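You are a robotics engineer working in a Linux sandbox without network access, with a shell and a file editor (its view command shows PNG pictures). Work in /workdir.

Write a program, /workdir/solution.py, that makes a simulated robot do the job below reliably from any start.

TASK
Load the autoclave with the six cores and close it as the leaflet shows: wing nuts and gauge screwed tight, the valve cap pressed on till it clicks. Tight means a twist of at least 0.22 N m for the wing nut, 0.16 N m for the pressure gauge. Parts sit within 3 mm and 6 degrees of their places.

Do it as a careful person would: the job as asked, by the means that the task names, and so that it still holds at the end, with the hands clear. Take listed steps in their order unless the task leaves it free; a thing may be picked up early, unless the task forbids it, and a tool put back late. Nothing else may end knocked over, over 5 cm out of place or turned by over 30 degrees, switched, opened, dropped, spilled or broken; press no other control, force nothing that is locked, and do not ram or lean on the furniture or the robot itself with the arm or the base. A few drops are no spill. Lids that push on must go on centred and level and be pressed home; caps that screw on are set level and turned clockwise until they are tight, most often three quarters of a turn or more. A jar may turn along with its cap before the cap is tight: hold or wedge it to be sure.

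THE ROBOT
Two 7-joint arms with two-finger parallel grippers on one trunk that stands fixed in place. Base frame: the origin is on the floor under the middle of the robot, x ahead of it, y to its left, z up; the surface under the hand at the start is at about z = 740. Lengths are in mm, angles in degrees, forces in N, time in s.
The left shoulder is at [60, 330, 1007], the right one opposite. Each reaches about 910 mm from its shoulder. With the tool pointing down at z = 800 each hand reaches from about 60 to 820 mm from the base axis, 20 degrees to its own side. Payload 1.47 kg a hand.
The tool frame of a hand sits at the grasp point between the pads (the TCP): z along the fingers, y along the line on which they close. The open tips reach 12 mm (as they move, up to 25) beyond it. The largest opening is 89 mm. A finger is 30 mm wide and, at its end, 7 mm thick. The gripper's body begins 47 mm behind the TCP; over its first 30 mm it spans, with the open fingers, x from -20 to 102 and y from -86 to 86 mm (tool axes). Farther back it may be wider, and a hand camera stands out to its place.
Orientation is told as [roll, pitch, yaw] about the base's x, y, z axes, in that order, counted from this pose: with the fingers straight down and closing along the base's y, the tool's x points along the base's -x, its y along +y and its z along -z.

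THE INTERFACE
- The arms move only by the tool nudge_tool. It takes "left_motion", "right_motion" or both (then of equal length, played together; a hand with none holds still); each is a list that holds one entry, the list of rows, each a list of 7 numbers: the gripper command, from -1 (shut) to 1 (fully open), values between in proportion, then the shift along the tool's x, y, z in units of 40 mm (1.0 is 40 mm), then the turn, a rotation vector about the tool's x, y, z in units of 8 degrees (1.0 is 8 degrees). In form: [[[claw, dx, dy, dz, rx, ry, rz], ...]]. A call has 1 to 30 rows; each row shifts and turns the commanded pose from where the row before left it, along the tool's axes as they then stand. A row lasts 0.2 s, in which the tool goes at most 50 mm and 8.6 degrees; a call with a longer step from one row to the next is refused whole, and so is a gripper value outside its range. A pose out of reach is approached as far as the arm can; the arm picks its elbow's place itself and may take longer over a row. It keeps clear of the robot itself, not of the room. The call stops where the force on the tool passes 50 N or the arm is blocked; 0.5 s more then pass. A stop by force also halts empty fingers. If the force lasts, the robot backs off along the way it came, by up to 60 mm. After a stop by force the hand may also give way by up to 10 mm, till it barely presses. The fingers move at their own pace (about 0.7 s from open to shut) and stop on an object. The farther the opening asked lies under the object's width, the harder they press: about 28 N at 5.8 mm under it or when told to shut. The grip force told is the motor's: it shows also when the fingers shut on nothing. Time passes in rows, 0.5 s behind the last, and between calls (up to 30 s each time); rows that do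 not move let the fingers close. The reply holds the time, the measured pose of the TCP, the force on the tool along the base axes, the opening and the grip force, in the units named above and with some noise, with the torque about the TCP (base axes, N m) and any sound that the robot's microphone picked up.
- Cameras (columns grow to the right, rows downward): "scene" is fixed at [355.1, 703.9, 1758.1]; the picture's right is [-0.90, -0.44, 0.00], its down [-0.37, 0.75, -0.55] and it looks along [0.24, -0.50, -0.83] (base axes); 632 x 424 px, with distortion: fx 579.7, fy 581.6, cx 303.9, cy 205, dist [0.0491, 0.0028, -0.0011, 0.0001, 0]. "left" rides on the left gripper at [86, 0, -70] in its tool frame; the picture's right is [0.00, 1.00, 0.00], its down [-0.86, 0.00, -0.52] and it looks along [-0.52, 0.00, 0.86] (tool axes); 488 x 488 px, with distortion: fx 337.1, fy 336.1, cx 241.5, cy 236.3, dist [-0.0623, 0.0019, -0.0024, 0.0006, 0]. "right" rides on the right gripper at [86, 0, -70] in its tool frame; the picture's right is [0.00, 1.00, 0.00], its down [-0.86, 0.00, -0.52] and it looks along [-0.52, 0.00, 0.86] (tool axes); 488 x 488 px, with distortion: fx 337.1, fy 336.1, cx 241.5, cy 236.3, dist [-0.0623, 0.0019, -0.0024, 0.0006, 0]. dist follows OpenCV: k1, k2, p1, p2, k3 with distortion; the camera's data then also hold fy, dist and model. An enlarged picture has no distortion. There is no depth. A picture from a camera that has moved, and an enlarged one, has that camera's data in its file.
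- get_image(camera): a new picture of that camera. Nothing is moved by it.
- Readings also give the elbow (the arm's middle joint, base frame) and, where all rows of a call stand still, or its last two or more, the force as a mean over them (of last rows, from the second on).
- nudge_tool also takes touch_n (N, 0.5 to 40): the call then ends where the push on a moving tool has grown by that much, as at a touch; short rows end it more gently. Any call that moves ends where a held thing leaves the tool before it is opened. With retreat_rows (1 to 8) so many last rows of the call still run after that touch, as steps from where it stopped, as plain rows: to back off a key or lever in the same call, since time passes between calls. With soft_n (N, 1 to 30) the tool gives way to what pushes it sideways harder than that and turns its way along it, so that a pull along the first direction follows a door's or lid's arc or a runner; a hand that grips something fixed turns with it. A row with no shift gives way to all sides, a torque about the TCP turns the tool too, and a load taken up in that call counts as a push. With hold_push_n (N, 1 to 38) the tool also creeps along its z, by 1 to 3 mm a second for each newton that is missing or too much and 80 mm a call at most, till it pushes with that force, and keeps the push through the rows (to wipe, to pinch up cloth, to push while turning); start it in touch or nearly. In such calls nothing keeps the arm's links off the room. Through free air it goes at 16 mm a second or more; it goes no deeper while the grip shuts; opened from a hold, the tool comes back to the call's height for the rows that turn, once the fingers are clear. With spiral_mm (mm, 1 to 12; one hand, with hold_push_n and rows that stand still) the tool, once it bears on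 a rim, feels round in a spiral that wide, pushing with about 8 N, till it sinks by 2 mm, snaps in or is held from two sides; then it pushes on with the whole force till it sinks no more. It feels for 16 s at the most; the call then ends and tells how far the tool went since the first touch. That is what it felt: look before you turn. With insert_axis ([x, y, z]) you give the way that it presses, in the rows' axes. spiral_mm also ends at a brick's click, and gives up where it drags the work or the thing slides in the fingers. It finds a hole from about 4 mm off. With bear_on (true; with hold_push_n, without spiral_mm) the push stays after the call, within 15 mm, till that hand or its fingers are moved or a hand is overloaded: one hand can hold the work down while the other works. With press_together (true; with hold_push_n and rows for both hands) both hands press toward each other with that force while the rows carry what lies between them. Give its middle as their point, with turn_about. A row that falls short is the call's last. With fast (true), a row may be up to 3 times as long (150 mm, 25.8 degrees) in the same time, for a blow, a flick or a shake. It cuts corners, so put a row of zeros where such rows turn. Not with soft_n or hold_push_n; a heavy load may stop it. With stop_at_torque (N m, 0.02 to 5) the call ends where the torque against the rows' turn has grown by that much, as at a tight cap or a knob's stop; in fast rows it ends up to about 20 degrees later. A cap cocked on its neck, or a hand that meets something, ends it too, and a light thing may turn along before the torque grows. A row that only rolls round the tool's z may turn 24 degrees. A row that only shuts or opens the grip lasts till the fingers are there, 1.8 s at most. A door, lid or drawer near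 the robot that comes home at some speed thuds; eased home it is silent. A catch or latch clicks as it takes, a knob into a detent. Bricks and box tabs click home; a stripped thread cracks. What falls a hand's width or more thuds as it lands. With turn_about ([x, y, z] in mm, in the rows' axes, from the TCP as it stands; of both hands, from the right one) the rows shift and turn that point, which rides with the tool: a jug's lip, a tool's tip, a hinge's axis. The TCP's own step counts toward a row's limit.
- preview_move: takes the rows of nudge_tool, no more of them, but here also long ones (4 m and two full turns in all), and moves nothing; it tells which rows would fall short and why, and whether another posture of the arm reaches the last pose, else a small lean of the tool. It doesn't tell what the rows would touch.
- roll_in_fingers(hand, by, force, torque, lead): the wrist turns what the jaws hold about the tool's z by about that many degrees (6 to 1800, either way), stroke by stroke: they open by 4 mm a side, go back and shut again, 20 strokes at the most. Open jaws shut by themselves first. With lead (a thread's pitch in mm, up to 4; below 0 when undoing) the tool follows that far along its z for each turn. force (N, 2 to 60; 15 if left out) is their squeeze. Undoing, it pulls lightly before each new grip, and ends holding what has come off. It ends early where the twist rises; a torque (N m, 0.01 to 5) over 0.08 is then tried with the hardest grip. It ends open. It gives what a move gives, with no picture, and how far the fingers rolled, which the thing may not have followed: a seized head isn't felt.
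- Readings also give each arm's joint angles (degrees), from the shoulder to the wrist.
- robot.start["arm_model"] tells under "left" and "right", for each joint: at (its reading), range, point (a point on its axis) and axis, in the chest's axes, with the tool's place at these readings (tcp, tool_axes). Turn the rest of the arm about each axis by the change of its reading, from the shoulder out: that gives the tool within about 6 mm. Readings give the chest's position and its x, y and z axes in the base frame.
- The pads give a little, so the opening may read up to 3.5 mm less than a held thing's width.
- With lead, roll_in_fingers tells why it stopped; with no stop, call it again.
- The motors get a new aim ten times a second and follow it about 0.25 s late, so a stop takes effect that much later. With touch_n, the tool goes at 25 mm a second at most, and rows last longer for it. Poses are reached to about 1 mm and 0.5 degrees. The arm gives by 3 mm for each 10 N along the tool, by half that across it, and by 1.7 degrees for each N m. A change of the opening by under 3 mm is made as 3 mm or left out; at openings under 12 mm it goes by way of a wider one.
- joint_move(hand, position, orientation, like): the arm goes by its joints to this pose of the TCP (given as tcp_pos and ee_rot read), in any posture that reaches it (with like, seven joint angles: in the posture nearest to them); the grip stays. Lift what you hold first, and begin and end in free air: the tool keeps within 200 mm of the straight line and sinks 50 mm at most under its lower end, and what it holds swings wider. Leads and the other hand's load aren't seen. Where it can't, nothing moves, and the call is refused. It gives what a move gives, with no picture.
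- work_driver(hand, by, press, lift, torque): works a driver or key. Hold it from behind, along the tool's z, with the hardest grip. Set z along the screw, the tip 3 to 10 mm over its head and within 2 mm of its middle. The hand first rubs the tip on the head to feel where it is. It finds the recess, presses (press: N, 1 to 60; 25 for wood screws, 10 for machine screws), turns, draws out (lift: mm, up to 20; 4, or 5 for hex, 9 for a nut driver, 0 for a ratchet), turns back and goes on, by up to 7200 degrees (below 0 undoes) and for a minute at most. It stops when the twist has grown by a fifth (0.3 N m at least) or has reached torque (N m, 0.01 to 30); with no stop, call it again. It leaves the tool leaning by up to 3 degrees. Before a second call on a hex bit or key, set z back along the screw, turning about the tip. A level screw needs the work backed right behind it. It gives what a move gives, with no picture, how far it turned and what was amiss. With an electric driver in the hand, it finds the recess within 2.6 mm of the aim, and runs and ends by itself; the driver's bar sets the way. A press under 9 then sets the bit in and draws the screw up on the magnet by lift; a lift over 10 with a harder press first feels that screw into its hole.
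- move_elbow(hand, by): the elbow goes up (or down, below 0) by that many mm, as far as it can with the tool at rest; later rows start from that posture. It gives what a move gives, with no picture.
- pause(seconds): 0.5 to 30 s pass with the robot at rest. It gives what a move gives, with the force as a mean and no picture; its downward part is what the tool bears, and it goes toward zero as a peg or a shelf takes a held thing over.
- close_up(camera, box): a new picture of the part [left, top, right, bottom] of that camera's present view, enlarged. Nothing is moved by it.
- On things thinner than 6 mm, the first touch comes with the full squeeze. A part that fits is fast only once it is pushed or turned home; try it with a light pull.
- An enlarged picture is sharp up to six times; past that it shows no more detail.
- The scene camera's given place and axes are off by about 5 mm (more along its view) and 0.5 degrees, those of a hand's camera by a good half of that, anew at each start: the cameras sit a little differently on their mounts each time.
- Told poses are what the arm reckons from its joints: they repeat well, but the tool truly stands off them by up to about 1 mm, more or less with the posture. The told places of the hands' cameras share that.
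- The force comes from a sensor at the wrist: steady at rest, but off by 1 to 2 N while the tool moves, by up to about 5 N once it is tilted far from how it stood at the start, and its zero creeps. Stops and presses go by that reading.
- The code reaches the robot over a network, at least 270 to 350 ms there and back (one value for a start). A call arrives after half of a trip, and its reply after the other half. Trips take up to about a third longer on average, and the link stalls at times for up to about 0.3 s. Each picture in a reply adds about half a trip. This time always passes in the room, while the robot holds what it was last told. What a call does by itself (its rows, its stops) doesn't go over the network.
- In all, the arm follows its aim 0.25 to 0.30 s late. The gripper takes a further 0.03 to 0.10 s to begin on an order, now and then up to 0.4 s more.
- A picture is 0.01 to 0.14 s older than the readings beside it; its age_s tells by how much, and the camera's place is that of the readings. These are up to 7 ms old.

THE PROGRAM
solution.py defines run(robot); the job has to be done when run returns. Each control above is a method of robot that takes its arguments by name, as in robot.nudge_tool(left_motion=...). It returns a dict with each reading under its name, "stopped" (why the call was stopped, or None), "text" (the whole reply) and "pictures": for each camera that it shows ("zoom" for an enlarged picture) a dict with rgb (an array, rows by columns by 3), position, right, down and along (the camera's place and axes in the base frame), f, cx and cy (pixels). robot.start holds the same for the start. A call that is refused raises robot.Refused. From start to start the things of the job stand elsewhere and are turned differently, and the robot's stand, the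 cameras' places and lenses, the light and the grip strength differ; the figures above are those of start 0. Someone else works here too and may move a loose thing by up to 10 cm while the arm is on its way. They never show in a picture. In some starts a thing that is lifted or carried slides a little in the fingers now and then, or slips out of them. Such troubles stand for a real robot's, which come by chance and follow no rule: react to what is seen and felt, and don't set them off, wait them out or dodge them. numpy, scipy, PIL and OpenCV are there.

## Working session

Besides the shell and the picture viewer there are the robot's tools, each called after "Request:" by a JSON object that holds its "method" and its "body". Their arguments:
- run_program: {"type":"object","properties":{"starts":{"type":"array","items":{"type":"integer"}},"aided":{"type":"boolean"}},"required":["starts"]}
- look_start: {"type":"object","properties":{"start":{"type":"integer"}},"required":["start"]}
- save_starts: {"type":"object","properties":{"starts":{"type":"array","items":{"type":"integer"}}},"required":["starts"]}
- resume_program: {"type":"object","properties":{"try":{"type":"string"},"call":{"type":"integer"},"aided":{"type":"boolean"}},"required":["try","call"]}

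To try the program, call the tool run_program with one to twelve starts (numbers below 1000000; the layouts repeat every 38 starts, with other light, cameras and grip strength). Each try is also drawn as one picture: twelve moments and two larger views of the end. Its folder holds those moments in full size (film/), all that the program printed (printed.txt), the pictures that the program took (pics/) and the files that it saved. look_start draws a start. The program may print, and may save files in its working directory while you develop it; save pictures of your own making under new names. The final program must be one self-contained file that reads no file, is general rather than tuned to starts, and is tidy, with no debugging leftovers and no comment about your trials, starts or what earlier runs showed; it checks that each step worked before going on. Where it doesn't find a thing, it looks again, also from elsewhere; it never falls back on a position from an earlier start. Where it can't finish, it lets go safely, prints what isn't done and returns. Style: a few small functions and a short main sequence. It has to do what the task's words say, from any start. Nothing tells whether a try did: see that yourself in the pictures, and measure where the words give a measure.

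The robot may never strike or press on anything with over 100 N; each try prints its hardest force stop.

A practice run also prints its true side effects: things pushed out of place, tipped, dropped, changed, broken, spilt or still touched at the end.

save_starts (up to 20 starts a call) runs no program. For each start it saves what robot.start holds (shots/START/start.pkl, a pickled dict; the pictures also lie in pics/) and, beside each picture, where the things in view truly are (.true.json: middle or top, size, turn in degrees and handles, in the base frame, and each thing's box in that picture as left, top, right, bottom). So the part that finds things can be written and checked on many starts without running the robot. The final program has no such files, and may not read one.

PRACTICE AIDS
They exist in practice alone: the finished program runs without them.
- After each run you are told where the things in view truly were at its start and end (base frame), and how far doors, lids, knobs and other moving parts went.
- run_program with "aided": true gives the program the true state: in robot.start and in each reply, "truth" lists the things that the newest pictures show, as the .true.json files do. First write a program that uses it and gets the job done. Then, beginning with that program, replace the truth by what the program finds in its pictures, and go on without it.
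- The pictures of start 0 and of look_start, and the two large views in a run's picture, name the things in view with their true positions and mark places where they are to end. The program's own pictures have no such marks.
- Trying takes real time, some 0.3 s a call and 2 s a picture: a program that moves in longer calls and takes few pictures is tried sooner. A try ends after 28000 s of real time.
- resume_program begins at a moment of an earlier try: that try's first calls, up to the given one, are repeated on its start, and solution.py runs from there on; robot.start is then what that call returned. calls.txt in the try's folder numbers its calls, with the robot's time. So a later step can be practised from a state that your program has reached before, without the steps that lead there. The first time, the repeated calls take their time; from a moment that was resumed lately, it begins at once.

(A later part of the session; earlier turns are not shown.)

```bash
cd /workdir; cat solution.py | sed -n 1,420p
```

```text
"""Loads the bench autoclave and closes it, in the order of its leaflet."""
from collections import namedtuple
from itertools import product

import cv2
import numpy as np
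from scipy.spatial import ConvexHull
from scipy.spatial.transform import Rotation

UP = np.array([0.0, 0.0, 1.0])
TABLE = 740.0


class Trouble(Exception):
    """A step went wrong in a way that another attempt may mend."""


class Lost(Exception):
    """The job can't be finished."""


# ---------------------------------------------------------------- poses (4 x 4 matrices, mm and degrees)

def turn(vector):
    return Rotation.from_rotvec(np.asarray(vector, float), degrees=True).as_matrix()


def pose(at=(0, 0, 0), axes=np.eye(3)):
    matrix = np.eye(4)
    matrix[:3, :3], matrix[:3, 3] = axes, at
    return matrix


def spin(degrees):
    return pose(axes=turn([0, 0, degrees]))


def raised(frame, by):
    return pose([0, 0, by]) @ frame


def inverse(frame):
    return pose(-frame[:3, :3].T @ frame[:3, 3], frame[:3, :3].T)


def apply(frame, points):
    return np.asarray(points, float) @ frame[:3, :3].T + frame[:3, 3]


def heading(vector):
    return np.degrees(np.arctan2(vector[1], vector[0]))


def polar(radius, degrees, z=0.0):
    angle = np.radians(degrees)
    return np.stack(np.broadcast_arrays(radius * np.cos(angle), radius * np.sin(angle), z), -1)


def wrap(degrees, period=360):
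    return (degrees + period / 2) % period - period / 2


def slant(frame):
    """Angle between the frame's z axis and the upright."""
    return np.degrees(np.arccos(np.clip(frame[2, 2], -1, 1)))


def apart(a, b):
    """Distance in plan between two frames."""
    return np.linalg.norm(a[:2, 3] - b[:2, 3])


def pointing(yaw, tilt=0.0):
    """Tool axes with the fingers down; a positive tilt lifts the camera's side."""
    return turn([0, 0, yaw]) @ turn([0, tilt, 0]) @ np.diag([-1.0, 1.0, -1.0])


# ---------------------------------------------------------------- arms

def tip_reach(width):
    """How far the finger tips stand beyond the TCP at this opening."""
    return np.sqrt(55 ** 2 - ((width - 17) / 2) ** 2) - 30.4


class Arm:
    def __init__(self, robot, name):
        self.robot, self.name = robot, name
        self.model = {key: np.array(value, float) for key, value in robot.start["arm_model"][name].items()}
        self.chest = np.array(robot.start["chest position"])
        self.shoulder = self.chest + self.model["point"][0]
        self.side = np.sign(self.shoulder[1])
        self.home = pose([330, 480 * self.side, 1020], pointing(180 + 30 * self.side))
        self.opening, self.mount, self.tint, self.heard = 89.0, np.eye(4), None, ""
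        self.read(robot.start)
        self.aim = self.pose

    def read(self, reply):
        angles = Rotation.from_euler("xyz", reply[self.name + "_ee_rot"], degrees=True)
        self.pose = pose(reply[self.name + "_tcp_pos"], angles.as_matrix() @ pointing(0))
        self.width = reply[self.name + "_gripper_width"]
        self.force = np.array(reply.get(self.name + "_mean force", reply[self.name + "_force"]))
        self.torque = np.array(reply[self.name + "_torque"])
        self.joints = np.array(reply[self.name + "_joint angles"])
        self.stopped, self.text = reply["stopped"], reply["text"]
        self.heard += " ".join(line for line in self.text.splitlines() if line.startswith("heard"))

    def forward(self, joints):
        """Joint axes, joint places, tool axes and TCP for a batch of postures."""
        m, count = self.model, len(joints)
        rot, shift, axes, points = np.tile(np.eye(3), (count, 1, 1)), np.tile(self.chest, (count, 1)), [], []
        for j in range(7):
            axes.append(rot @ m["axis"][j])
            points.append(rot @ m["point"][j] + shift)
            rot = rot @ turn(np.outer(joints[:, j] - m["at"][j], m["axis"][j]))
            shift = points[-1] - rot @ m["point"][j]
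        return np.stack(axes, 1), np.stack(points, 1), rot @ m["tool_axes"].T, rot @ m["tcp"] + shift

    def solve(self, frames, seed=None):
        """Elbow-up postures for a batch of tool poses, and how comfortable they are (below 0: out of reach)."""
        frames = np.reshape(frames, (-1, 4, 4))
        side, (low, high) = np.sign(self.model["axis"][0, 2]), self.model["range"].T
        bearing = heading((frames[:, :3, 3] - 200 * frames[:, :3, 2] - self.shoulder).T)
        yaw = heading(frames[:, :3, 1].T) - 90
        joints = np.tile([0.0, 20, 0, 100, 0, 60, 0], (len(frames), 1))
        joints[:, 0], joints[:, 6] = side * bearing, side * wrap(180 - yaw + bearing)
        if seed is not None:
            joints[:] = seed
        weight = np.array([1, 1, 0.15, 1, 1, 1, 1.0])
        for _ in range(30):
            axes, points, rot, tcp = self.forward(joints)
            miss = np.hstack([frames[:, :3, 3] - tcp,
                              300 * Rotation.from_matrix(frames[:, :3, :3] @ rot.transpose(0, 2, 1)).as_rotvec()])
            jac = np.concatenate([np.cross(axes, tcp[:, None] - points), 300 * axes], 2) * weight[:, None]
            step = jac @ np.linalg.solve(jac.transpose(0, 2, 1) @ jac + 60 * np.eye(6), miss[..., None])
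            step = np.degrees(step[..., 0]) * weight
            joints = np.clip(joints + step / np.maximum(1, np.abs(step).max(1, keepdims=True) / 20), low, high)
        ease = np.column_stack([np.minimum(joints - low, high - joints) - [15, 10, 15, 5, 30, 10, 25],
                                60 - np.abs(joints[:, 2]), 4 * (joints[:, 3] - 39), np.maximum(-15, 100 - np.abs(joints[:, 4])),
                                2 * (joints[:, 5] - 22)]).min(1)
        return joints, np.where(np.linalg.norm(miss, axis=1) < 1.5, ease, -99)

    def drawn_in(self, frames, bend=42):
        """The poses, each drawn toward the shoulder until the elbow reads this much; at 23 the arm is straight."""
        frames = np.array(frames)
        for _ in range(25):
            far = self.solve(frames)[0][:, 3] < bend
            if not far.any():
                break
            frames[far, :2, 3] += 0.007 * (self.shoulder[:2] - frames[far, :2, 3])
        return frames

    def travel(self, frame):
        """A free move by the joints, high over everything; tells whether there was a way."""
        if self.aim[2, 3] < 990:
            self.move(raised(self.aim, 15), *self.drawn_in([raised(self.aim, 1010 - self.aim[2, 3])]))
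        angles = Rotation.from_matrix(frame[:3, :3] @ pointing(0)).as_euler("xyz", degrees=True)
        try:
            self.read(self.robot.joint_move(hand=self.name, position=frame[:3, 3].tolist(), orientation=angles.tolist(),
                                            like=self.solve(frame)[0][0].tolist()))
        except self.robot.Refused:
            return False
        self.aim = self.pose if self.stopped else frame
        return not self.stopped

    def park(self):
        """Takes the hand out to its own side. While there is no free way, it edges the joints toward that posture."""
        for _ in range(10):
            if self.travel(self.home):
                break
            way = self.solve(self.home)[0][0] - self.joints
            _, _, axes, places = self.forward(self.joints + np.outer(np.linspace(0, 35, 8)[1:], way / max(35, *np.abs(way))))
            self.move(*map(pose, np.maximum(places, [250, -900, 1010]), axes))

    def unwind(self):
        """Brings the arm back to an elbow-up posture, if it has left that."""
        if abs(self.joints[2]) > 50:
            self.read(self.robot.move_elbow(hand=self.name, by=200))
            self.aim = self.pose
        if self.joints[3] < 23 or np.abs(self.joints - self.solve(self.pose)[0][0]).max() > 75:
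            self.park()

    def arc(self, goal):
        """Poses from here to the goal with all joints turning evenly, so that the wrist neither flips nor meets its stop."""
        ends = self.solve([self.aim, goal])[0]
        count = max(np.linalg.norm(goal[:3, 3] - self.aim[:3, 3]) / 30, np.abs(ends[1] - ends[0]).max() / 7.5)
        _, _, axes, places = self.forward(np.linspace(*ends, int(count) + 2))
        return np.array([self.aim, *map(pose, places[1:-1], axes[1:-1]), goal])

    def move(self, *frames, step=40, twist=8, rest=0, **options):
        """Straight moves through the given poses; tells whether something stopped them."""
        rows = []
        for frame in frames:
            change = Rotation.from_matrix(self.aim[:3, :3].T @ frame[:3, :3]).as_rotvec(degrees=True)
            way = self.aim[:3, :3].T @ (frame[:3, 3] - self.aim[:3, 3])
            count = max(1, int(np.ceil(max(np.linalg.norm(way) / step, np.linalg.norm(change) / twist))))
            rows += [[*(turn(-change * i / count) @ way / count / 40), *(change / count / 8)] for i in range(count)]
            self.aim = frame
        rows = [[float(x) for x in (self.opening / 44.5 - 1, *row)] for row in rows + [np.zeros(6)] * rest]
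        for first in range(0, len(rows), 30):
            self.read(self.robot.nudge_tool(**{self.name + "_motion": [rows[first:first + 30]]}, **options))
            if self.stopped:
                break
        cut = bool(self.stopped) or "out of reach" in self.text and np.abs(self.pose - self.aim).max() > 4
        if cut:
            self.aim = self.pose
        return cut

    def grip(self, opening):
        self.opening = float(np.clip(opening, 0, 89))
        self.move(rest=1)


# ---------------------------------------------------------------- pictures

CAMERA = pose([86, 0, -70], np.array([[0, 1, 0], [-0.857, 0, -0.515], [-0.515, 0, 0.857]]).T)
GREY, BRASS, RED, BARE, WOOD = range(5)


def ramp(values, low, high):
    return np.clip((values - low) / (high - low), 0, 1)


def fill(image, corners, value):
    """Paints the convex hull of the corners, which are given as row and column."""
    cv2.fillConvexPoly(image, cv2.convexHull(np.round(16 * corners[:, 1::-1]).astype(np.int32)), float(value), shift=4)


def disc(radius):
    return cv2.getStructuringElement(cv2.MORPH_ELLIPSE, (2 * int(radius) + 1,) * 2)


class View:
    """An undistorted picture from a hand's camera, with the things that may hide others in it."""

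    def __init__(self, picture, arm, blockers=()):
        u, _, v = np.linalg.svd(np.column_stack([picture["right"], picture["down"], picture["along"]]))
        self.arm, self.told = arm, pose(picture["position"], u @ v)
        self.focal, self.centre = picture["f"], np.array([picture["cx"], picture["cy"]])
        self.rgb = cv2.GaussianBlur(picture["rgb"].astype(np.float32), (0, 0), 0.8)
        self.blockers = [(fingers(arm.width), arm.pose), *blockers]
        self.colours = self.sort_colours()

    @property
    def camera(self):
        return self.told @ self.arm.mount

    def rebase(self, frame):
        """From now on the view is reckoned in the axes of this frame."""
        self.told = inverse(frame) @ self.told
        self.blockers = [(shape, inverse(frame) @ where) for shape, where in self.blockers]

    def scale(self, point):
        """Pixels to the mm at this point."""
        return self.focal / max(20, apply(inverse(self.camera), point)[2])

    def project(self, points):
        local = apply(inverse(self.camera), points)
        return self.centre + self.focal * local[..., :2] / np.maximum(local[..., 2:], 1)

    def sort_colours(self):
        """How surely each pixel is grey, brass, red, bare bench or wood. The blue bench gives the colour cast."""
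        red, green, blue = np.log(self.rgb + 8).transpose(2, 0, 1)
        hues = np.dstack([red - blue, green - (red + blue) / 2])
        if self.arm.tint is None:
            self.arm.tint = np.median(hues[hues[..., 0] <= np.percentile(hues[..., 0], 50)], axis=0)
        warmth, yellow = (hues - self.arm.tint).transpose(2, 0, 1)
        bare, warm = ramp(warmth, 0.21, 0.13), ramp(warmth, 0.42, 0.56)
        brass, red = warm * ramp(yellow, 0.045, 0.085), warm * ramp(yellow, -0.06, -0.14)
        shown = np.ones(warmth.shape, np.float32)
        for shape, frame in self.blockers:
            for solid in shape.solids:
                fill(shown, self.project(apply(frame, solid))[:, ::-1], 0)
        return np.dstack([1 - bare - warm, brass, red, bare, warm - brass - red]) * cv2.erode(shown, disc(4))[..., None]

    def plan(self, colour, corner, size, cell=1):
        """A colour as it lies on a level grid whose rows run along x from the corner."""
        steps = self.camera[:3, :3].T @ np.column_stack([[0, cell, 0], [cell, 0, 0], corner - self.camera[:3, 3]])
        lens = np.array([[self.focal, 0, self.centre[0]], [0, self.focal, self.centre[1]], [0, 0, 1]])
        return cv2.warpPerspective(self.colours[..., colour].astype(np.float32), lens @ steps, size[::-1],
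                                   flags=cv2.INTER_LINEAR | cv2.WARP_INVERSE_MAP)


def snap(arm, point=None, radius=None, blockers=()):
    """A picture from the hand's camera, enlarged round a point if one is given."""
    box = [0, 0, 488, 488]
    if radius:
        x, y, depth = apply(inverse(arm.pose @ CAMERA @ arm.mount), point)
        half = np.clip(337 * radius / depth, 41, 243)
        u, v = np.clip([241.5 + 337 * x / depth, 236.3 + 337 * y / depth], half, 487 - half)
        box = [int(edge) for edge in (u - half, v - half, u + half, v + half)]
    return View(arm.robot.close_up(camera=arm.name, box=box)["pictures"]["zoom"], arm, blockers)


def viewpoint(arm, point, distance, wrist, tilt, lean=0):
    """The tool pose that centres the point in the camera, leaning away from the shoulder by so many degrees."""
    bearing = heading(point - arm.shoulder)
    axes = turn(polar(lean, bearing - 90)) @ pointing(bearing + wrist, tilt)
    return pose(point - axes @ apply(CAMERA, [0, 0, distance]), axes)


# ---------------------------------------------------------------- shapes, and fitting them to pictures

def circle(radius, z, at=(0, 0), count=48):
    return polar(radius, np.arange(count) * 360 / count, z) + [at[0], at[1], 0]


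def lathe(*profile, at=(0, 0), count=48):
    return np.vstack([circle(radius, z, at, count) for radius, z in profile])


def block(xs, ys, zs):
    return np.array(list(product(xs, ys, zs)), float)


class Shape:
    """Convex solids, given by their corners, and closed lines that show on them."""

    def __init__(self, solids, rims=()):
        self.solids, self.rims = list(solids), list(rims)
        self.faces = [np.unique(ConvexHull(solid).equations.round(4), axis=0) for solid in self.solids]
        self.corners = np.vstack(self.solids)
        self.middle = (self.corners.min(0) + self.corners.max(0)) / 2
        self.radius = np.linalg.norm(self.corners - self.middle, axis=1).max()

    def hides(self, eye, points, margin):
        hidden = np.zeros(len(points), bool)
        for faces in self.faces:
            near = faces[:, :3] @ eye + faces[:, 3] - margin
            far = points @ faces[:, :3].T + faces[:, 3] - margin
            cut = near / np.where(np.abs(near - far) < 1e-9, 1e-9, near - far)
            enters = np.where((near > 0) & (far <= 0), cut, 0).max(1)
            leaves = np.where((near <= 0) & (far > 0), cut, 1).min(1)
            hidden |= ~((near > 0) & (far > 0)).any(1) & (enters < leaves)
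        return hidden

    def outline(self, view, frame):
        """Visible edge points in the shape's own axes, and the edges' normals in the picture."""
        loops = [solid[cv2.convexHull(view.project(apply(frame, solid)).astype(np.float32), returnPoints=False)[:, 0]]
                 for solid in self.solids] + self.rims
        points, normals = [], []
        for loop in loops:
            loop = np.vstack([loop, loop[:1]])
            steps = np.diff(view.project(apply(frame, loop)), axis=0)
            lengths = np.linalg.norm(steps, axis=1) + 1e-9
            run = np.append(0, np.cumsum(lengths))
            marks = np.arange(2, run[-1], max(4, run[-1] / 250))
            index = np.searchsorted(run, marks) - 1
            points.append(loop[index] + np.diff(loop, axis=0)[index] * ((marks - run[index]) / lengths[index])[:, None])
            normals.append(steps[index, ::-1] * [1, -1] / lengths[index, None])
        points, normals = np.vstack(points), np.vstack(normals)
        placed = apply(frame, points)
        pixels = view.project(placed)
        shown = ((pixels > 3) & (pixels < np.array(view.rgb.shape[1::-1]) - 4)).all(1)
        for shape, where, margin in [(self, frame, -0.15)] + [(*blocker, 0.8) for blocker in view.blockers]:
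            back = inverse(where)
            shown &= ~shape.hides(apply(back, view.camera[:3, 3]), apply(back, placed), margin)
        return points[shown], normals[shown]


def nearest_edges(image, pixels, normals, reach):
    """Offset along each normal of the best edge within reach, and whether there is one."""
    offsets = np.arange(-np.ceil(reach) - 1, np.ceil(reach) + 1.1, 0.5)
    grid = (pixels[:, None] + offsets[:, None] * normals[:, None]).astype(np.float32)
    profile = cv2.remap(image, grid[..., 0], grid[..., 1], cv2.INTER_LINEAR, borderMode=cv2.BORDER_REPLICATE)
    slope = np.linalg.norm(np.atleast_3d(profile[:, 2:] - profile[:, :-2]), axis=2)
    before, here, after = slope[:, :-2], slope[:, 1:-1], slope[:, 2:]
    peaks = here * (here > before) * (here >= after) * (here > 2.5) * np.exp(-(offsets[2:-2] / reach) ** 2)
    best = np.arange(len(pixels)), peaks.argmax(1)
    bend = np.minimum(before[best] - 2 * here[best] + after[best], -1e-6)
    return offsets[2:-2][best[1]] + 0.25 * (before[best] - after[best]) / bend, peaks[best] > 0


def nudged(frame, change, centre=np.zeros(3), axes=np.eye(3)):
    """The frame shifted, and turned about one of its points, along the given axes."""
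    point = apply(frame, centre)
    return pose(point + axes @ change[:3], turn(axes @ change[3:6])) @ pose(-point) @ frame


def fit(views, shape, frame, spread, reach=3.0, axes=np.eye(3), arm=None):
    """Moves the shape onto the edges in the views; with an arm, that hand's camera mount is fitted too.

    Spread is how far the pose may be off (x, y, z and turns about them), reach how far edges are sought, in mm.
    Returns the pose and the share of the outline that lies on edges.
    """
    spread = np.array(list(spread) + [3, 3, 3, 0.3, 0.3, 0.3] * (arm is not None), float)
    change, share = np.zeros(len(spread)), 0.0

    def place(values):
        if arm:
            arm.mount = pose(values[6:9], turn(values[9:]))
        return nudged(frame, values, shape.middle, axes)

    for scope in np.geomspace(reach, 0.3, 9):
        where, found, total = place(change), [], 0
        for view in views:
            points, normals = shape.outline(view, where)
            total += len(points)
            if len(points):
                scale = view.scale(apply(where, shape.middle))
                pixels = view.project(apply(where, points))
                offset, seen = nearest_edges(view.rgb, pixels, normals, max(2, scope * scale))
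                goal = (pixels * normals).sum(1) + offset
                found.append((view, points[seen], normals[seen], goal[seen], max(0.7, 0.12 * scale, scope * scale / 3)))
        if total < 20:
            return frame, 0.0

        def misses(values):
            where = place(values)
            return np.concatenate([((view.project(apply(where, points)) * normals).sum(1) - goal) / width
                                   for view, points, normals, goal, width in found])

        miss = misses(change)
        slopes = np.column_stack([(misses(change + step) - miss) / 0.01 for step in 0.01 * np.eye(len(change))])
        for _ in range(3):
            weighted = slopes.T * (0.25 / (1 + miss ** 2))
            step = np.linalg.solve(weighted @ slopes + np.diag(spread ** -2), -weighted @ miss - change / spread ** 2)
            change, miss = change + step, miss + slopes @ step
        share = np.sum(np.abs(miss) < 1.5) / total
    return place(change), share
```

```bash
cd /workdir; for s in 230 242; do echo == $s; grep -n "check core" runs/066_start$s/log.txt | cut -c1-140; done; grep -n "1361 \|1362 " runs/066_start203/log.txt | cut -c1-400
```

```text
== 230
54: 153   check core [27.3 -1.8 -75.9 sl0.1@80 hx-1.5] seat [27.7 -0.9 -76.0 sl0.0@0 hx0.1] 0.86
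72: 181   check core [-14.6 22.7 -84.3 sl0.1@136 hx-1.2] seat [-14.6 23.4 -76.0 sl0.0@120 hx0.1] 0.52
107: 233   check core [-14.0 23.2 -76.3 sl0.0@149 hx4.0] seat [-14.6 23.4 -76.0 sl0.0@120 hx0.1] 0.9
145: 283   check core [-13.7 -25.3 -76.0 sl0.1@179 hx4.2] seat [-14.5 -25.2 -76.1 sl0.0@-172 hx0.1] 0.92
194: 361   check core [27.0 -0.4 -42.1 sl0.0@30 hx-1.9] seat [27.0 -1.2 -43.0 sl0.0@0 hx-1.1] 0.81
222: 405   check core [-15.6 24.3 -41.8 sl0.1@-70 hx-4.2] seat [-15.0 24.1 -43.0 sl0.0@17 hx-0.4] 0.81
248: 442   check core [-14.6 -25.1 -41.9 sl0.1@116 hx4.0] seat [-15.1 -24.8 -43.0 sl0.0@-40 hx-0.4] 0.82
== 242
55: 158   check core [27.6 0.0 -76.0 sl0.1@-76 hx3.8] seat [28.0 -1.0 -76.0 sl0.0@0 hx0.0] 0.91
88: 206   check core [-14.7 22.4 -76.1 sl0.3@-174 hx-0.9] seat [-14.2 23.2 -76.1 sl0.1@140 hx0.1] 0.89
119: 250   check core [-13.9 -24.3 -76.2 sl0.1@-106 hx2.5] seat [-14.0 -25.4 -76.1 sl0.1@172 hx0.1] 0.95
173: 334   check core [28.6 -1.9 -42.0 sl0.1@65 hx-3.1] seat [28.6 -1.5 -43.0 sl0.0@0 hx-0.8] 0.82
199: 373   check core [-14.2 23.7 -41.7 sl0.1@-45 hx0.8] seat [-13.0 23.4 -43.0 sl0.0@141 hx-0.7] 0.87
223: 409   check core [-14.2 -25.2 -41.9 sl0.0@11 hx-5.6] seat [-13.9 -25.4 -43.0 sl0.0@131 hx-1.1] 0.89
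827:1361    !! heard: thud
828:1361    !! stopped in row 20 (right hand): the held thing left the tool; the commanded pose is now the measured one
829:1361 BLOCKED [ 28.8  18.1 -18.2  93.4  27.5  67.8  90.1] right [606.1 -126.8 990.6 sl159.9@91 hx-88.6] err [0. 0. 0.] w 0.0 F [1.1 0.5 0. ] T [-0.08  0.16  0.05] clock: 2921.3 heard: thud stopped in row 20 (right hand): the held thing left the tool; the commanded pose is now the measured one
830:1362 TROUBLE the hand's move was cut short
```

```bash
cd /workdir; cat solution.py | sed -n 1130,1569p
```

```text
def pushes(kind, frame, way, relief, width):
    """Poses from which a hand this far open can move a part this way, and how far down its side the tips then bear.

    An open hand pinches it. A shut one pushes from behind or, where the figure is below 0, stands on top of it.
    """
    centre, bearing, shut = np.append(middle(kind, frame)[:2], TABLE), heading(way), hand_points(0)
    own, tips = heights([(kind.shape, frame)]), shut[shut[:, 2] > tip_reach(0) - 15]
    back = np.max((centre - apply(frame, kind.shape.corners)) @ polar(1, bearing))
    leans = [np.eye(3)] + [turn(polar(lean, side)) for lean, side in product((15, 24, 40), range(0, 360, 45))]
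    behind = [pose(centre - polar(back + gap, bearing) + polar(aside, bearing + 90), lean @ pointing(bearing + yaw))
              for lean, yaw, gap, aside in product(leans, (90, 270), (12, 26), (0, -9, 9, -18, 18)) if not width]
    over = [pose(centre, pointing(yaw, tilt)) @ pose([shift * np.sign(tilt), 0, 0])
            for yaw, tilt, shift in product(range(0, 360, 10), (-45, -25, 0, 14, 19, 30, 45, 55, 65), (15, 9 if width else 21))]
    tools, hand = np.array(behind + over) @ pose([0, 0, -tip_reach(0)]), hand_points(*{0, width})
    clear = [gaps(relief, pose(share * way) @ tools, hand) for share in np.linspace(0, 1, 6)]
    tools = lifted(tools, 2 - np.min(clear + [gaps(cv2.dilate(own, disc(3)), tools, hand_points(width))], axis=0))
    bite = -gaps(cv2.erode(own, disc(1)), pose(polar(0 if width else back + 15, bearing)) @ tools, tips)
    usable = bite > 5 if width else (bite > 2.5) | (gaps(cv2.erode(own, disc(3)), tools, tips) < 3)
    return tools[usable], np.where(bite > 2.5, np.minimum(bite, 14), -25)[usable]


def shove(bench, kind, frame):
    """Slides a part that no hand can take toward open bench; returns about where it is then."""
    relief, room = bench.relief(2, without=(kind.shape, frame)), bench.room((kind.shape, frame))
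    centre, options = middle(kind, frame), []
    for way in polar(np.tile([75, 40], 12), range(0, 360, 15)):
        track = centre + np.outer(np.linspace(0.2, 1, 9), way)
        uphill = under(relief, track).max() > apply(frame, kind.shape.corners)[:, 2].min() + 5
        if uphill or not under(room, track[-1]) or centre[0] + 1.6 * way[0] < min(centre[0], bench.pot[0, 3] - 190):
            continue
        gain = min(under(room, track[-1]), 90) / 12 + np.linalg.norm(way) / 15 - 2 * bench.doubt * bench.dice.random()
        gain += 10 * bool(grasps(bench, kind, pose(0.7 * way) @ frame, relief, relief))
        for width in (0, min(89, 2 * kind.shape.radius + 12)):
            tools, bites = pushes(kind, frame, way, relief, width)
            for arm in bench.arms:
                costs = sum(strain(bench, arm, pose(shift) @ tools, True) for shift in (0 * way, way, 100 * UP)) - bites / 4
                costs += np.linalg.norm(centre + way - arm.shoulder) / 20 - gain - 2 * bool(width)
                options += [(cost, arm, tool, bite, way, width) for cost, tool, bite in zip(costs, tools, bites)]
    cost, arm, tool, bite, way, width = min(options, key=lambda option: option[0], default=[np.inf] * 6)
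    if not np.isfinite(cost):
        raise Trouble(f"the {kind.name} lies where no hand can take it")
    arm.opening = width
    glide(bench, arm, tool)
    lower(arm, tool if bite > 0 else raised(tool, -8))
    arm.grip(0)
    manner = {"touch_n": 12} if bite > 0 else {"hold_push_n": 5, "insert_axis": (-arm.aim[2, :3]).tolist()}
    arm.move(pose(way) @ arm.aim, step=3, **manner)
    arm.move(pose(2 * UP - 0.1 * way) @ arm.aim, step=3)
    let_go(arm, 12)
    return pose(0.8 * way) @ frame


def take(bench, kind, frame, seats):
    """Grips the part; returns the arm, the grip, the part's pose in the hand and where it can go. None if no hand can."""
    for _ in range(3):
        choice = plan(bench, kind, frame, seats)
        if choice is None:
            return None
        arm, grip, tool, part, goals = choice
        arm.opening = grip.width + 12
        glide(bench, arm, tool)
        arm.move(rest=1)
        view = snap(arm, middle(kind, frame), kind.shape.radius + 20, bench.things())
        seen, share = fit([view], kind.shape, frame, (2, 2, 0.3, 0.5, 0.5, 3))
        if share < 0.3:
            raise Trouble(f"the {kind.name} has moved")
        shift, frame = pose(middle(kind, seen) - middle(kind, frame)), seen
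        if np.linalg.norm(shift[:3, 3]) < 2.5:
            break
    short = lower(arm, shift @ tool)
    if short > 3 + grip.shallow:
        raise Trouble(f"something is in the way of the {kind.name}")
    if short > 0.6 and not arm.stopped:
        arm.move(raised(arm.aim, -short), touch_n=5)
    arm.grip(0)
    if abs(arm.width - grip.width) > 4:
        raise Trouble(f"the jaws have missed the {kind.name}")
    bench.spent.append((None, middle(kind, frame)))
    bench.ground = bench.cleared(kind.shape, frame)
    return arm, grip, inverse(arm.pose) @ shift @ part, goals


def in_hand(bench, arm, kind, held):
    """Sees how the part now lies in the hand and, if the pot is in view, where exactly that stands."""
    arm.move(rest=1)
    start = arm.pose @ held
    view = snap(arm, middle(kind, start), kind.shape.radius + 15, bench.things())
    if arm.width > 3 and len(kind.shape.outline(view, start)[0]) < 60:
        return held
    turned = [start @ spin(by) for by in ([0] if kind.round else (0, -5, 5, -12, 12))]
    swung = [nudged(start, by * np.eye(6)[4], kind.shape.middle, arm.pose[:3, :3]) for by in (-12, 12)]
    firm, slid = (max((fit([view], kind.shape, frame, spread, reach, arm.pose[:3, :3]) for frame in frames),
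                      key=lambda entry: entry[1])
                  for frames, spread, reach in ((turned, (1.5, 1, 0.03, 2, 0.1, 6), 3),
                                                (turned + swung, (1.5, 1, 3, 2, 6, 6), 6)))
    frame, share = slid if slid[1] > firm[1] + 0.1 else firm
    if kind.round:
        frame = frame @ spin(-heading((inverse(start) @ frame)[:3, 0]))
    if share < 0.3 or arm.width < 3:
        raise Trouble(f"the {kind.name} is not in the hand as it should be")
    if apart(frame, bench.pot) < 100:
        refit_pot(bench, arm, (kind.shape, frame))
    return inverse(arm.pose) @ frame


def deliver(bench, arm, kind, grip, held, goals, drop, slack):
    """Lifts the part and sets it down on the best of the goals, trying round it where it sticks. Returns that goal."""
    if arm.move(raised(arm.aim, 25), step=10):
        raise Trouble(f"the {kind.name} did not come up")
    reliefs, seats = [bench.relief(margin) for margin in (2, 5)], inverse(bench.pot) @ goals
    for _ in range(3):
        _, goal, rise = landing(bench, reliefs, arm, grip, held, bench.pot @ seats, drop + 20)
        glide(bench, arm, goal @ inverse(held), apply(held, kind.shape.corners))
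        seat, before, held = inverse(bench.pot) @ goal, held, in_hand(bench, arm, kind, held)
        if np.abs(apply(held, kind.shape.corners) - apply(before, kind.shape.corners)).max() < 3:
            break
    first = held
    for offset in apply(spin(heading(arm.aim[:3, 0])), SEARCH[:3 if kind is CORE else None]):
        goal = bench.pot @ seat
        tool = pose(offset) @ goal @ inverse(held)
        halts = [height for height in (rise + 25, rise) if 3 < height < arm.pose[2, 3] - tool[2, 3] - 10]
        if all(lower(arm, raised(tool, height), step=3) < 2 for height in halts):
            lower(arm, raised(tool, -5), step=2)
        gap = arm.pose[2, 3] - tool[2, 3]
        if abs(arm.width - grip.width) > 4:
            raise Trouble(f"the {kind.name} has left the hand")
        if gap < -3:
            raise Trouble(f"the {kind.name} has not met its seat")
        if gap < max(1.3 * rise + 1, slack):
            if min(rise, gap) > 3:
                arm.move(raised(arm.aim, 0.8), rest=1)
                steer(arm, raised(tool, gap + 1))
            return goal
        arm.move(raised(arm.aim, 5))
        held = in_hand(bench, arm, kind, first)
    raise Trouble(f"the {kind.name} does not go down")


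def carry(bench, kind, frame, seats):
    """Takes the part to a seat, or to a better place on the bench; returns where. In trouble it puts it back."""
    taken = take(bench, kind, frame, seats)
    if taken is None:
        return (lift_out if kind is CORE and apart(frame, bench.pot) < SMALL else shove)(bench, kind, frame), False
    arm, grip, held, goals = taken
    source = arm.pose
    for hand in bench.arms:
        hand.heard = ""
    try:
        goal = deliver(bench, arm, kind, grip, held, goals, *((kind.drop, kind.slack) if goals is seats else (3, 4)))
    except Trouble:
        arm.move(rest=3)
        aloft = gaps(bench.relief(2), arm.pose, hand_points(0))[0] > 0  # lower down, emptied jaws may have shut on a rod or stud
        if abs(arm.width - grip.width) <= 4 or aloft and arm.width > 3:
            glide(bench, arm, source, apply(held, kind.shape.corners))
            lower(arm, source, step=2)
        raise
    if kind is CAP and goals is seats:
        arm.move(raised(arm.aim, 2.5), rest=1)  # opening jaws could snap it on short of home
    let_go(arm, 5 if goals is seats else 12)
    bench.relays += goals is not seats
    return goal, goals is seats


# ---------------------------------------------------------------- fastening

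Thread = namedtuple("Thread", "pitch start home tips thickness opening torque")
THREADS = {NUT: Thread(1.25, 26.5, 19, 16, 4, 48, 0.4), GAUGE: Thread(1.5, 44.5, 40, 40, 22, 64, 0.34)}


def overhead(bench, point):
    """The arm that reaches the point from the most nearly upright, and its pose there at the end of a stroke."""
    options = []
    for arm, lean in product(bench.arms, (0, 1.5, 3, 5, 8)):
        bearing = heading(point - arm.shoulder)
        end = pose(point, turn(polar(lean, bearing - 90)) @ pointing(bearing + 90)) @ pose([0, 0, -tip_reach(4)])
        ease = np.interp(arm.solve(raised(end, 22))[1][0], [-99, -20, 15], [-79, 0, 3])
        options.append((ease - 2 * lean + (arm is bench.working), arm, end))
    return max(options, key=lambda option: option[0])[1:]


def tighten(arm, limit, torque):
    """Creeps round by up to so many degrees; tells whether the twist, read at rest, got this high."""
    while limit > 0:
        before = arm.aim
        if arm.move(before @ spin(25), twist=1, stop_at_torque=max(0.05, torque - max(0, arm.torque[2]))):
            for _ in range(4):
                arm.move(arm.aim @ spin(1), rest=2)
                if arm.torque[2] >= torque:
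                    return True
        limit -= max(4, wrap(heading(before[:3, 1]) - heading(arm.aim[:3, 1])))
    return False


def screw(bench, kind, seat, tight):
    """Turns a part by its flat faces, half a turn at a time, until it is nearly home or tight. Its seat follows."""
    thread = THREADS[kind]
    arm, end = overhead(bench, apply(bench.pot @ seat, [0, 0, thread.tips]))
    left, arm.opening = wrap(heading((bench.pot @ seat)[:3, 0]) - heading(end[:3, 1]) - 10, 180) + 100, thread.opening
    glide(bench, arm, end @ spin(-left))
    if lower(arm, end @ spin(-left)) > 3:
        raise Trouble(f"the hand does not get down to the {kind.name}")
    rubs = False
    for _ in range(24):
        start, zero = arm.aim, arm.torque[2]
        arm.grip(0)
        if abs(arm.width - thread.thickness) > 2.5:
            raise Trouble(f"the jaws have missed the {kind.name}")
        free = min(left, (seat[2, 3] - thread.home) / thread.pitch * 360 - 60)
        if free > 5 and not rubs:
            rubs = arm.move(start @ spin(free / 2), start @ spin(free), twist=12, stop_at_torque=0.12)
            done = not tight and (rubs or free < left)
        else:
            done = not tight or tighten(arm, left - 10, zero + thread.torque)
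        stroke = wrap(heading(start[:3, 1]) - heading(arm.aim[:3, 1]) - 90) + 90
        sunk = min(thread.pitch * stroke / 360, seat[2, 3] - thread.home)
        seat[:], left, arm.opening = raised(seat, -sunk) @ spin(-stroke), left - stroke, thread.opening
        if done and tight:
            if seat[2, 3] > thread.home + 2.5:
                raise Trouble(f"the {kind.name} jams before it is down")
            print(f"The {kind.name} is tight at {arm.torque[2] - zero:.2f} N m.")
        if done:
            arm.move(arm.aim, raised(arm.aim, kind.shape.corners[:, 2].max() - thread.tips + 12), step=6)
            return
        end, back = raised(end, -sunk), 180 * (left < 40)
        arm.move(arm.aim, *[end @ spin(-left - back * share) for share in (0, 0.5, 1)], twist=23.5)
        left += back
    raise Trouble(f"the {kind.name} does not get tight")


def press(bench, kind, seat):
    """Presses the cap home with the shut finger tips, which keep clear of the gauge."""
    frame, heard = bench.pot @ seat, "".join(arm.heard for arm in bench.arms)
    outward = heading(frame[:3, 3] - bench.pot[:3, 3])
    top = apply(frame, [0, 0, 23 + tip_reach(0)]) + polar(7, outward)
    tools = np.array([pose(top, pointing(outward + yaw)) for yaw in (0, 180)])
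    arm, tool = tips_over(bench, tools, np.ones(2, bool))
    arm.heard = heard
    if not 0.5 < lower(arm, tool) < 7:
        raise Trouble(f"the {kind.name} is not felt on the valve")
    zero = arm.force[2]
    for _ in range(14):
        arm.move(raised(arm.aim, -2), step=1, rest=2)
        clicked = "snap" in arm.heard or "click" in arm.heard
        if arm.force[2] - zero > (15 if clicked else 36):
            break
    arm.move(raised(arm.aim, 60), step=10)
    if not clicked:
        raise Trouble(f"the {kind.name} has not clicked")


# ---------------------------------------------------------------- the steps

def check(bench, kind, seat, strict):
    """Looks at a seat from two sides; returns the pose of the part on it, or None. Both are in the pot's axes.

    A strict look asks for better proof that a part is there, or that a core is cocked.
    """
    views, radius = [], kind.shape.radius + (55 if kind is CORE else 15)
    for leans in ((16, 26, 8), (-14, -7, 0)):
        goal = bench.pot @ seat
        views.append(watch(bench, bench.working, middle(kind, goal), 230, radius, (180, 130, 230, 100, 260), leans=leans))
        refit_pot(bench, bench.working, (kind.shape, goal))
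        views[-1].rebase(bench.pot)
    starts = seat @ np.array(standing(180) if kind in THREADS else standing())
    frame, share = best_fit(views, kind, list(starts), 0 if kind in (WASHER, GAUGE) else 0.9, 0.84 * (strict and kind is CORE))
    if kind is CORE and apply(frame, kind.shape.corners)[:, 2].min() < seat[2, 3] - 0.8:
        frame = best_fit(views, kind, [seat], 0)[0]  # a tipped fit that dips into the tray has caught on the ring
    if share < (rivals(views, seat) if kind is CORE else kind.proof + 0.05 * strict) or frame[2, 3] < seat[2, 3] - 3:
        return None
    if kind is CORE:
        refit_tray(bench, views, frame)
    return frame


def rivals(views, seat):
    """How well a standing core has to fit to be likelier than an empty ring, or than a core on its side."""
    empty = fit(views, RING, seat, (1, 1, 0.1, 0.1, 0.1, 0.1), 2)[1]
    toppled = best_fit(views, CORE, [seat @ rest @ pose(-12 * UP) for rest in lying(14, 180, 20)], 0)[1]
    return max(0.45, empty - 0.25, toppled - 0.05)


def refit_tray(bench, views, core):
    """Follows the tray that was put in last, which a core may have nudged."""
    shape, seat = bench.tray()
    for view in views:
        view.blockers = [entry for entry in view.blockers if entry[0] is not shape] + [(CORE.shape, core)]
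    frame, share = fit(views, shape, seat, (1, 1, 0.03, 0.05, 0.05, 2), 2)
    if share > 0.4:
        seat[:] = frame


def sits(frame, seats):
    """Whether a part in this pose is in its place."""
    askew = np.abs(wrap(heading(frame[:3, 0]) - heading(seats[:, :3, 0].T))).min()
    return apart(frame, seats[0]) < 2.8 and frame[2, 3] - seats[0, 2, 3] < 3 and slant(frame) < 5.5 and askew < 4


def persist(step, bench, kind, *details):
    """Repeats a step that runs into trouble, each time a little differently."""
    bench.doubt, bench.relays, bench.near = 0, 0, None
    while True:
        try:
            return step(bench, kind, *details)
        except (Trouble, bench.robot.Refused) as trouble:
            bench.doubt, bench.near = bench.doubt + 0.3, bench.working.pose[:3, 3]
            let_go(bench.working)
            if bench.doubt > 3:
                raise Lost(trouble) from None


def install(bench, kind, seats, base=np.eye(4)):
    """Fetches a part and sets it on one of the seats on the base. That and the pose returned are in the pot's axes."""
    frame = check(bench, kind, base @ seats[0], True) if bench.doubt else None
    for attempt in range(10):
        goals = base @ seats
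        if frame is not None and sits(frame, goals):
            seat = pose([*frame[:2, 3], goals[0, 2, 3]]) @ spin(heading(frame[:3, 0]))
            bench.fitted.append((kind.shape, seat))
            return seat
        placed = cocked = frame is not None and kind is CORE and slant(frame) < 25 and attempt + 3 * bench.doubt < 5
        if cocked:
            coax(bench, bench.pot @ frame, bench.pot @ goals[0])
        else:
            frame = find(bench, kind, bench.near) if frame is None else bench.pot @ frame
            goal, placed = carry(bench, kind, frame, bench.pot @ goals)
            bench.near = middle(kind, goal)
        frame = check(bench, kind, goals[0], cocked) if placed else None
    raise Trouble(f"the {kind.name} does not go into its place")


def start_thread(bench, kind, place):
    """Sets a threaded part on its thread at this place in plan; returns its seat."""
    return install(bench, kind, pose([*place[:2], THREADS[kind].start]) @ ANY_TURN)


def fasten(bench, kind, seat, tight):
    """Screws a part down. After trouble it first sees how the part stands, and fetches it anew if it has come off."""
    if bench.doubt:
        bench.fitted = [entry for entry in bench.fitted if entry[1] is not seat]
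        seen = check(bench, kind, seat, True)
        if seen is None:
            seen = start_thread(bench, kind, seat[:3, 3])
            bench.fitted.pop()
        seat[:] = pose(seen[:3, 3]) @ spin(heading(seen[:3, 0]))
        bench.fitted.append((kind.shape, seat))
    screw(bench, kind, seat, tight)


def move_load(bench, seats, *strays):
    """Carries the carrier by its rod, with all that is on it, to one of these seats. Returns how that moved the load."""
    load, bench.fitted = bench.fitted, []
    carrier = bench.pot @ load[0][1]
    parts = [(shape, inverse(carrier) @ frame)
             for shape, frame in [(shape, bench.pot @ seat) for shape, seat in load] + list(strays)]
    shape = Shape([apply(frame, solid) for shape, frame in parts for solid in shape.solids],
                  [apply(frame, rim) for shape, frame in parts for rim in shape.rims])
    low = np.clip(max(apply(frame, part.corners)[:, 2].max() for part, frame in parts[1:]) + 1, 54, 69)
    kind = Kind("loaded carrier", shape, [], 0, [], [0],
                [Grip(axis(77, low), 8, ROUND, range(-10, 11, 5), [0], [38.5 - low / 2])], slack=9)
    try:
        goal = carry(bench, kind, carrier, seats)[0]
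        seen = check(bench, kind, inverse(bench.pot) @ goal, False)
    finally:
        bench.fitted = load
    if seen is None:
        raise Lost("the loaded carrier is not where it was set down")
    shift = squared(kind, seen) @ inverse(load[0][1])
    for _, seat in load:
        seat[:] = shift @ seat
    return bench.pot @ shift @ inverse(bench.pot)


def lift_out(bench, kind, frame):
    """Stands the carrier on the bench, since no hand gets at a part that lies in the pot. Returns where that is then."""
    spot = free_spots(bench, CARRIER, bench.pot, bench.nearest(bench.pot[:3, 3]).shoulder)[0]
    return move_load(bench, set_down(CARRIER, spot, range(0, 360, 30), [0]), (kind.shape, frame)) @ frame


def put_back(bench, kind, seats):
    """Returns the carrier to its seat, if it had to come out."""
    for _ in range(4):
        if sits(bench.fitted[0][1], seats):
            return
        move_load(bench, bench.pot @ seats)
    raise Trouble(f"the {kind.name} does not go back into its place")


def load_tray(bench, kind, seat, level):
    """Puts a tray into the pot and a core into each of its rings. Returns the tray's pose."""
    tray = persist(install, bench, kind, seat @ kind.turns)
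    for ring in RINGS:
        persist(install, bench, CORE, pose(ring + level * UP) @ ANY_TURN, tray)
        persist(put_back, bench, CARRIER, FLOOR @ CARRIER.turns)
    return tray


def load_cores(bench):
    carrier = load_tray(bench, CARRIER, FLOOR, 4)
    load_tray(bench, SHELF, pose([*carrier[:2, 3], -46]), 3)


def cover_pot(bench):
    persist(install, bench, SEAL, ANY_TURN)
    persist(install, bench, LID, pose(8 * UP) @ spin(-90) @ LID.turns)
    for stud in STUDS:
        persist(install, bench, WASHER, pose(stud + 14 * UP) @ ANY_TURN)


def fasten_nuts(bench):
    """Runs each nut down, and only then tightens them crosswise, so that the lid stays level."""
    nuts = []
    for stud in STUDS:
        nuts.append(persist(start_thread, bench, NUT, stud))
        persist(fasten, bench, NUT, nuts[-1], False)
    for nut in nuts[::2] + nuts[1::2]:
        persist(fasten, bench, NUT, nut, True)


def fit_gauge(bench):
    persist(fasten, bench, GAUGE, persist(start_thread, bench, GAUGE, (0, 0)), True)


def fit_cap(bench):
    persist(press, bench, CAP, persist(install, bench, CAP, pose(polar(36, -90, 20.5)) @ ANY_TURN))


def run(robot):
    bench = Bench(robot)
    steps = {"finding the pot": find_pot, "loading the cores": load_cores, "seal, lid and washers": cover_pot,
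             "wing nuts": fasten_nuts, "gauge": fit_gauge, "valve cap": fit_cap}
    try:
        for name, step in list(steps.items()):
            step(bench)
            del steps[name]
    except (Lost, robot.Refused) as reason:
        print(f"Not done: {'; '.join(steps)} ({reason}).")
    else:
        print("The autoclave is loaded and closed.")
    bench.working.park()
```

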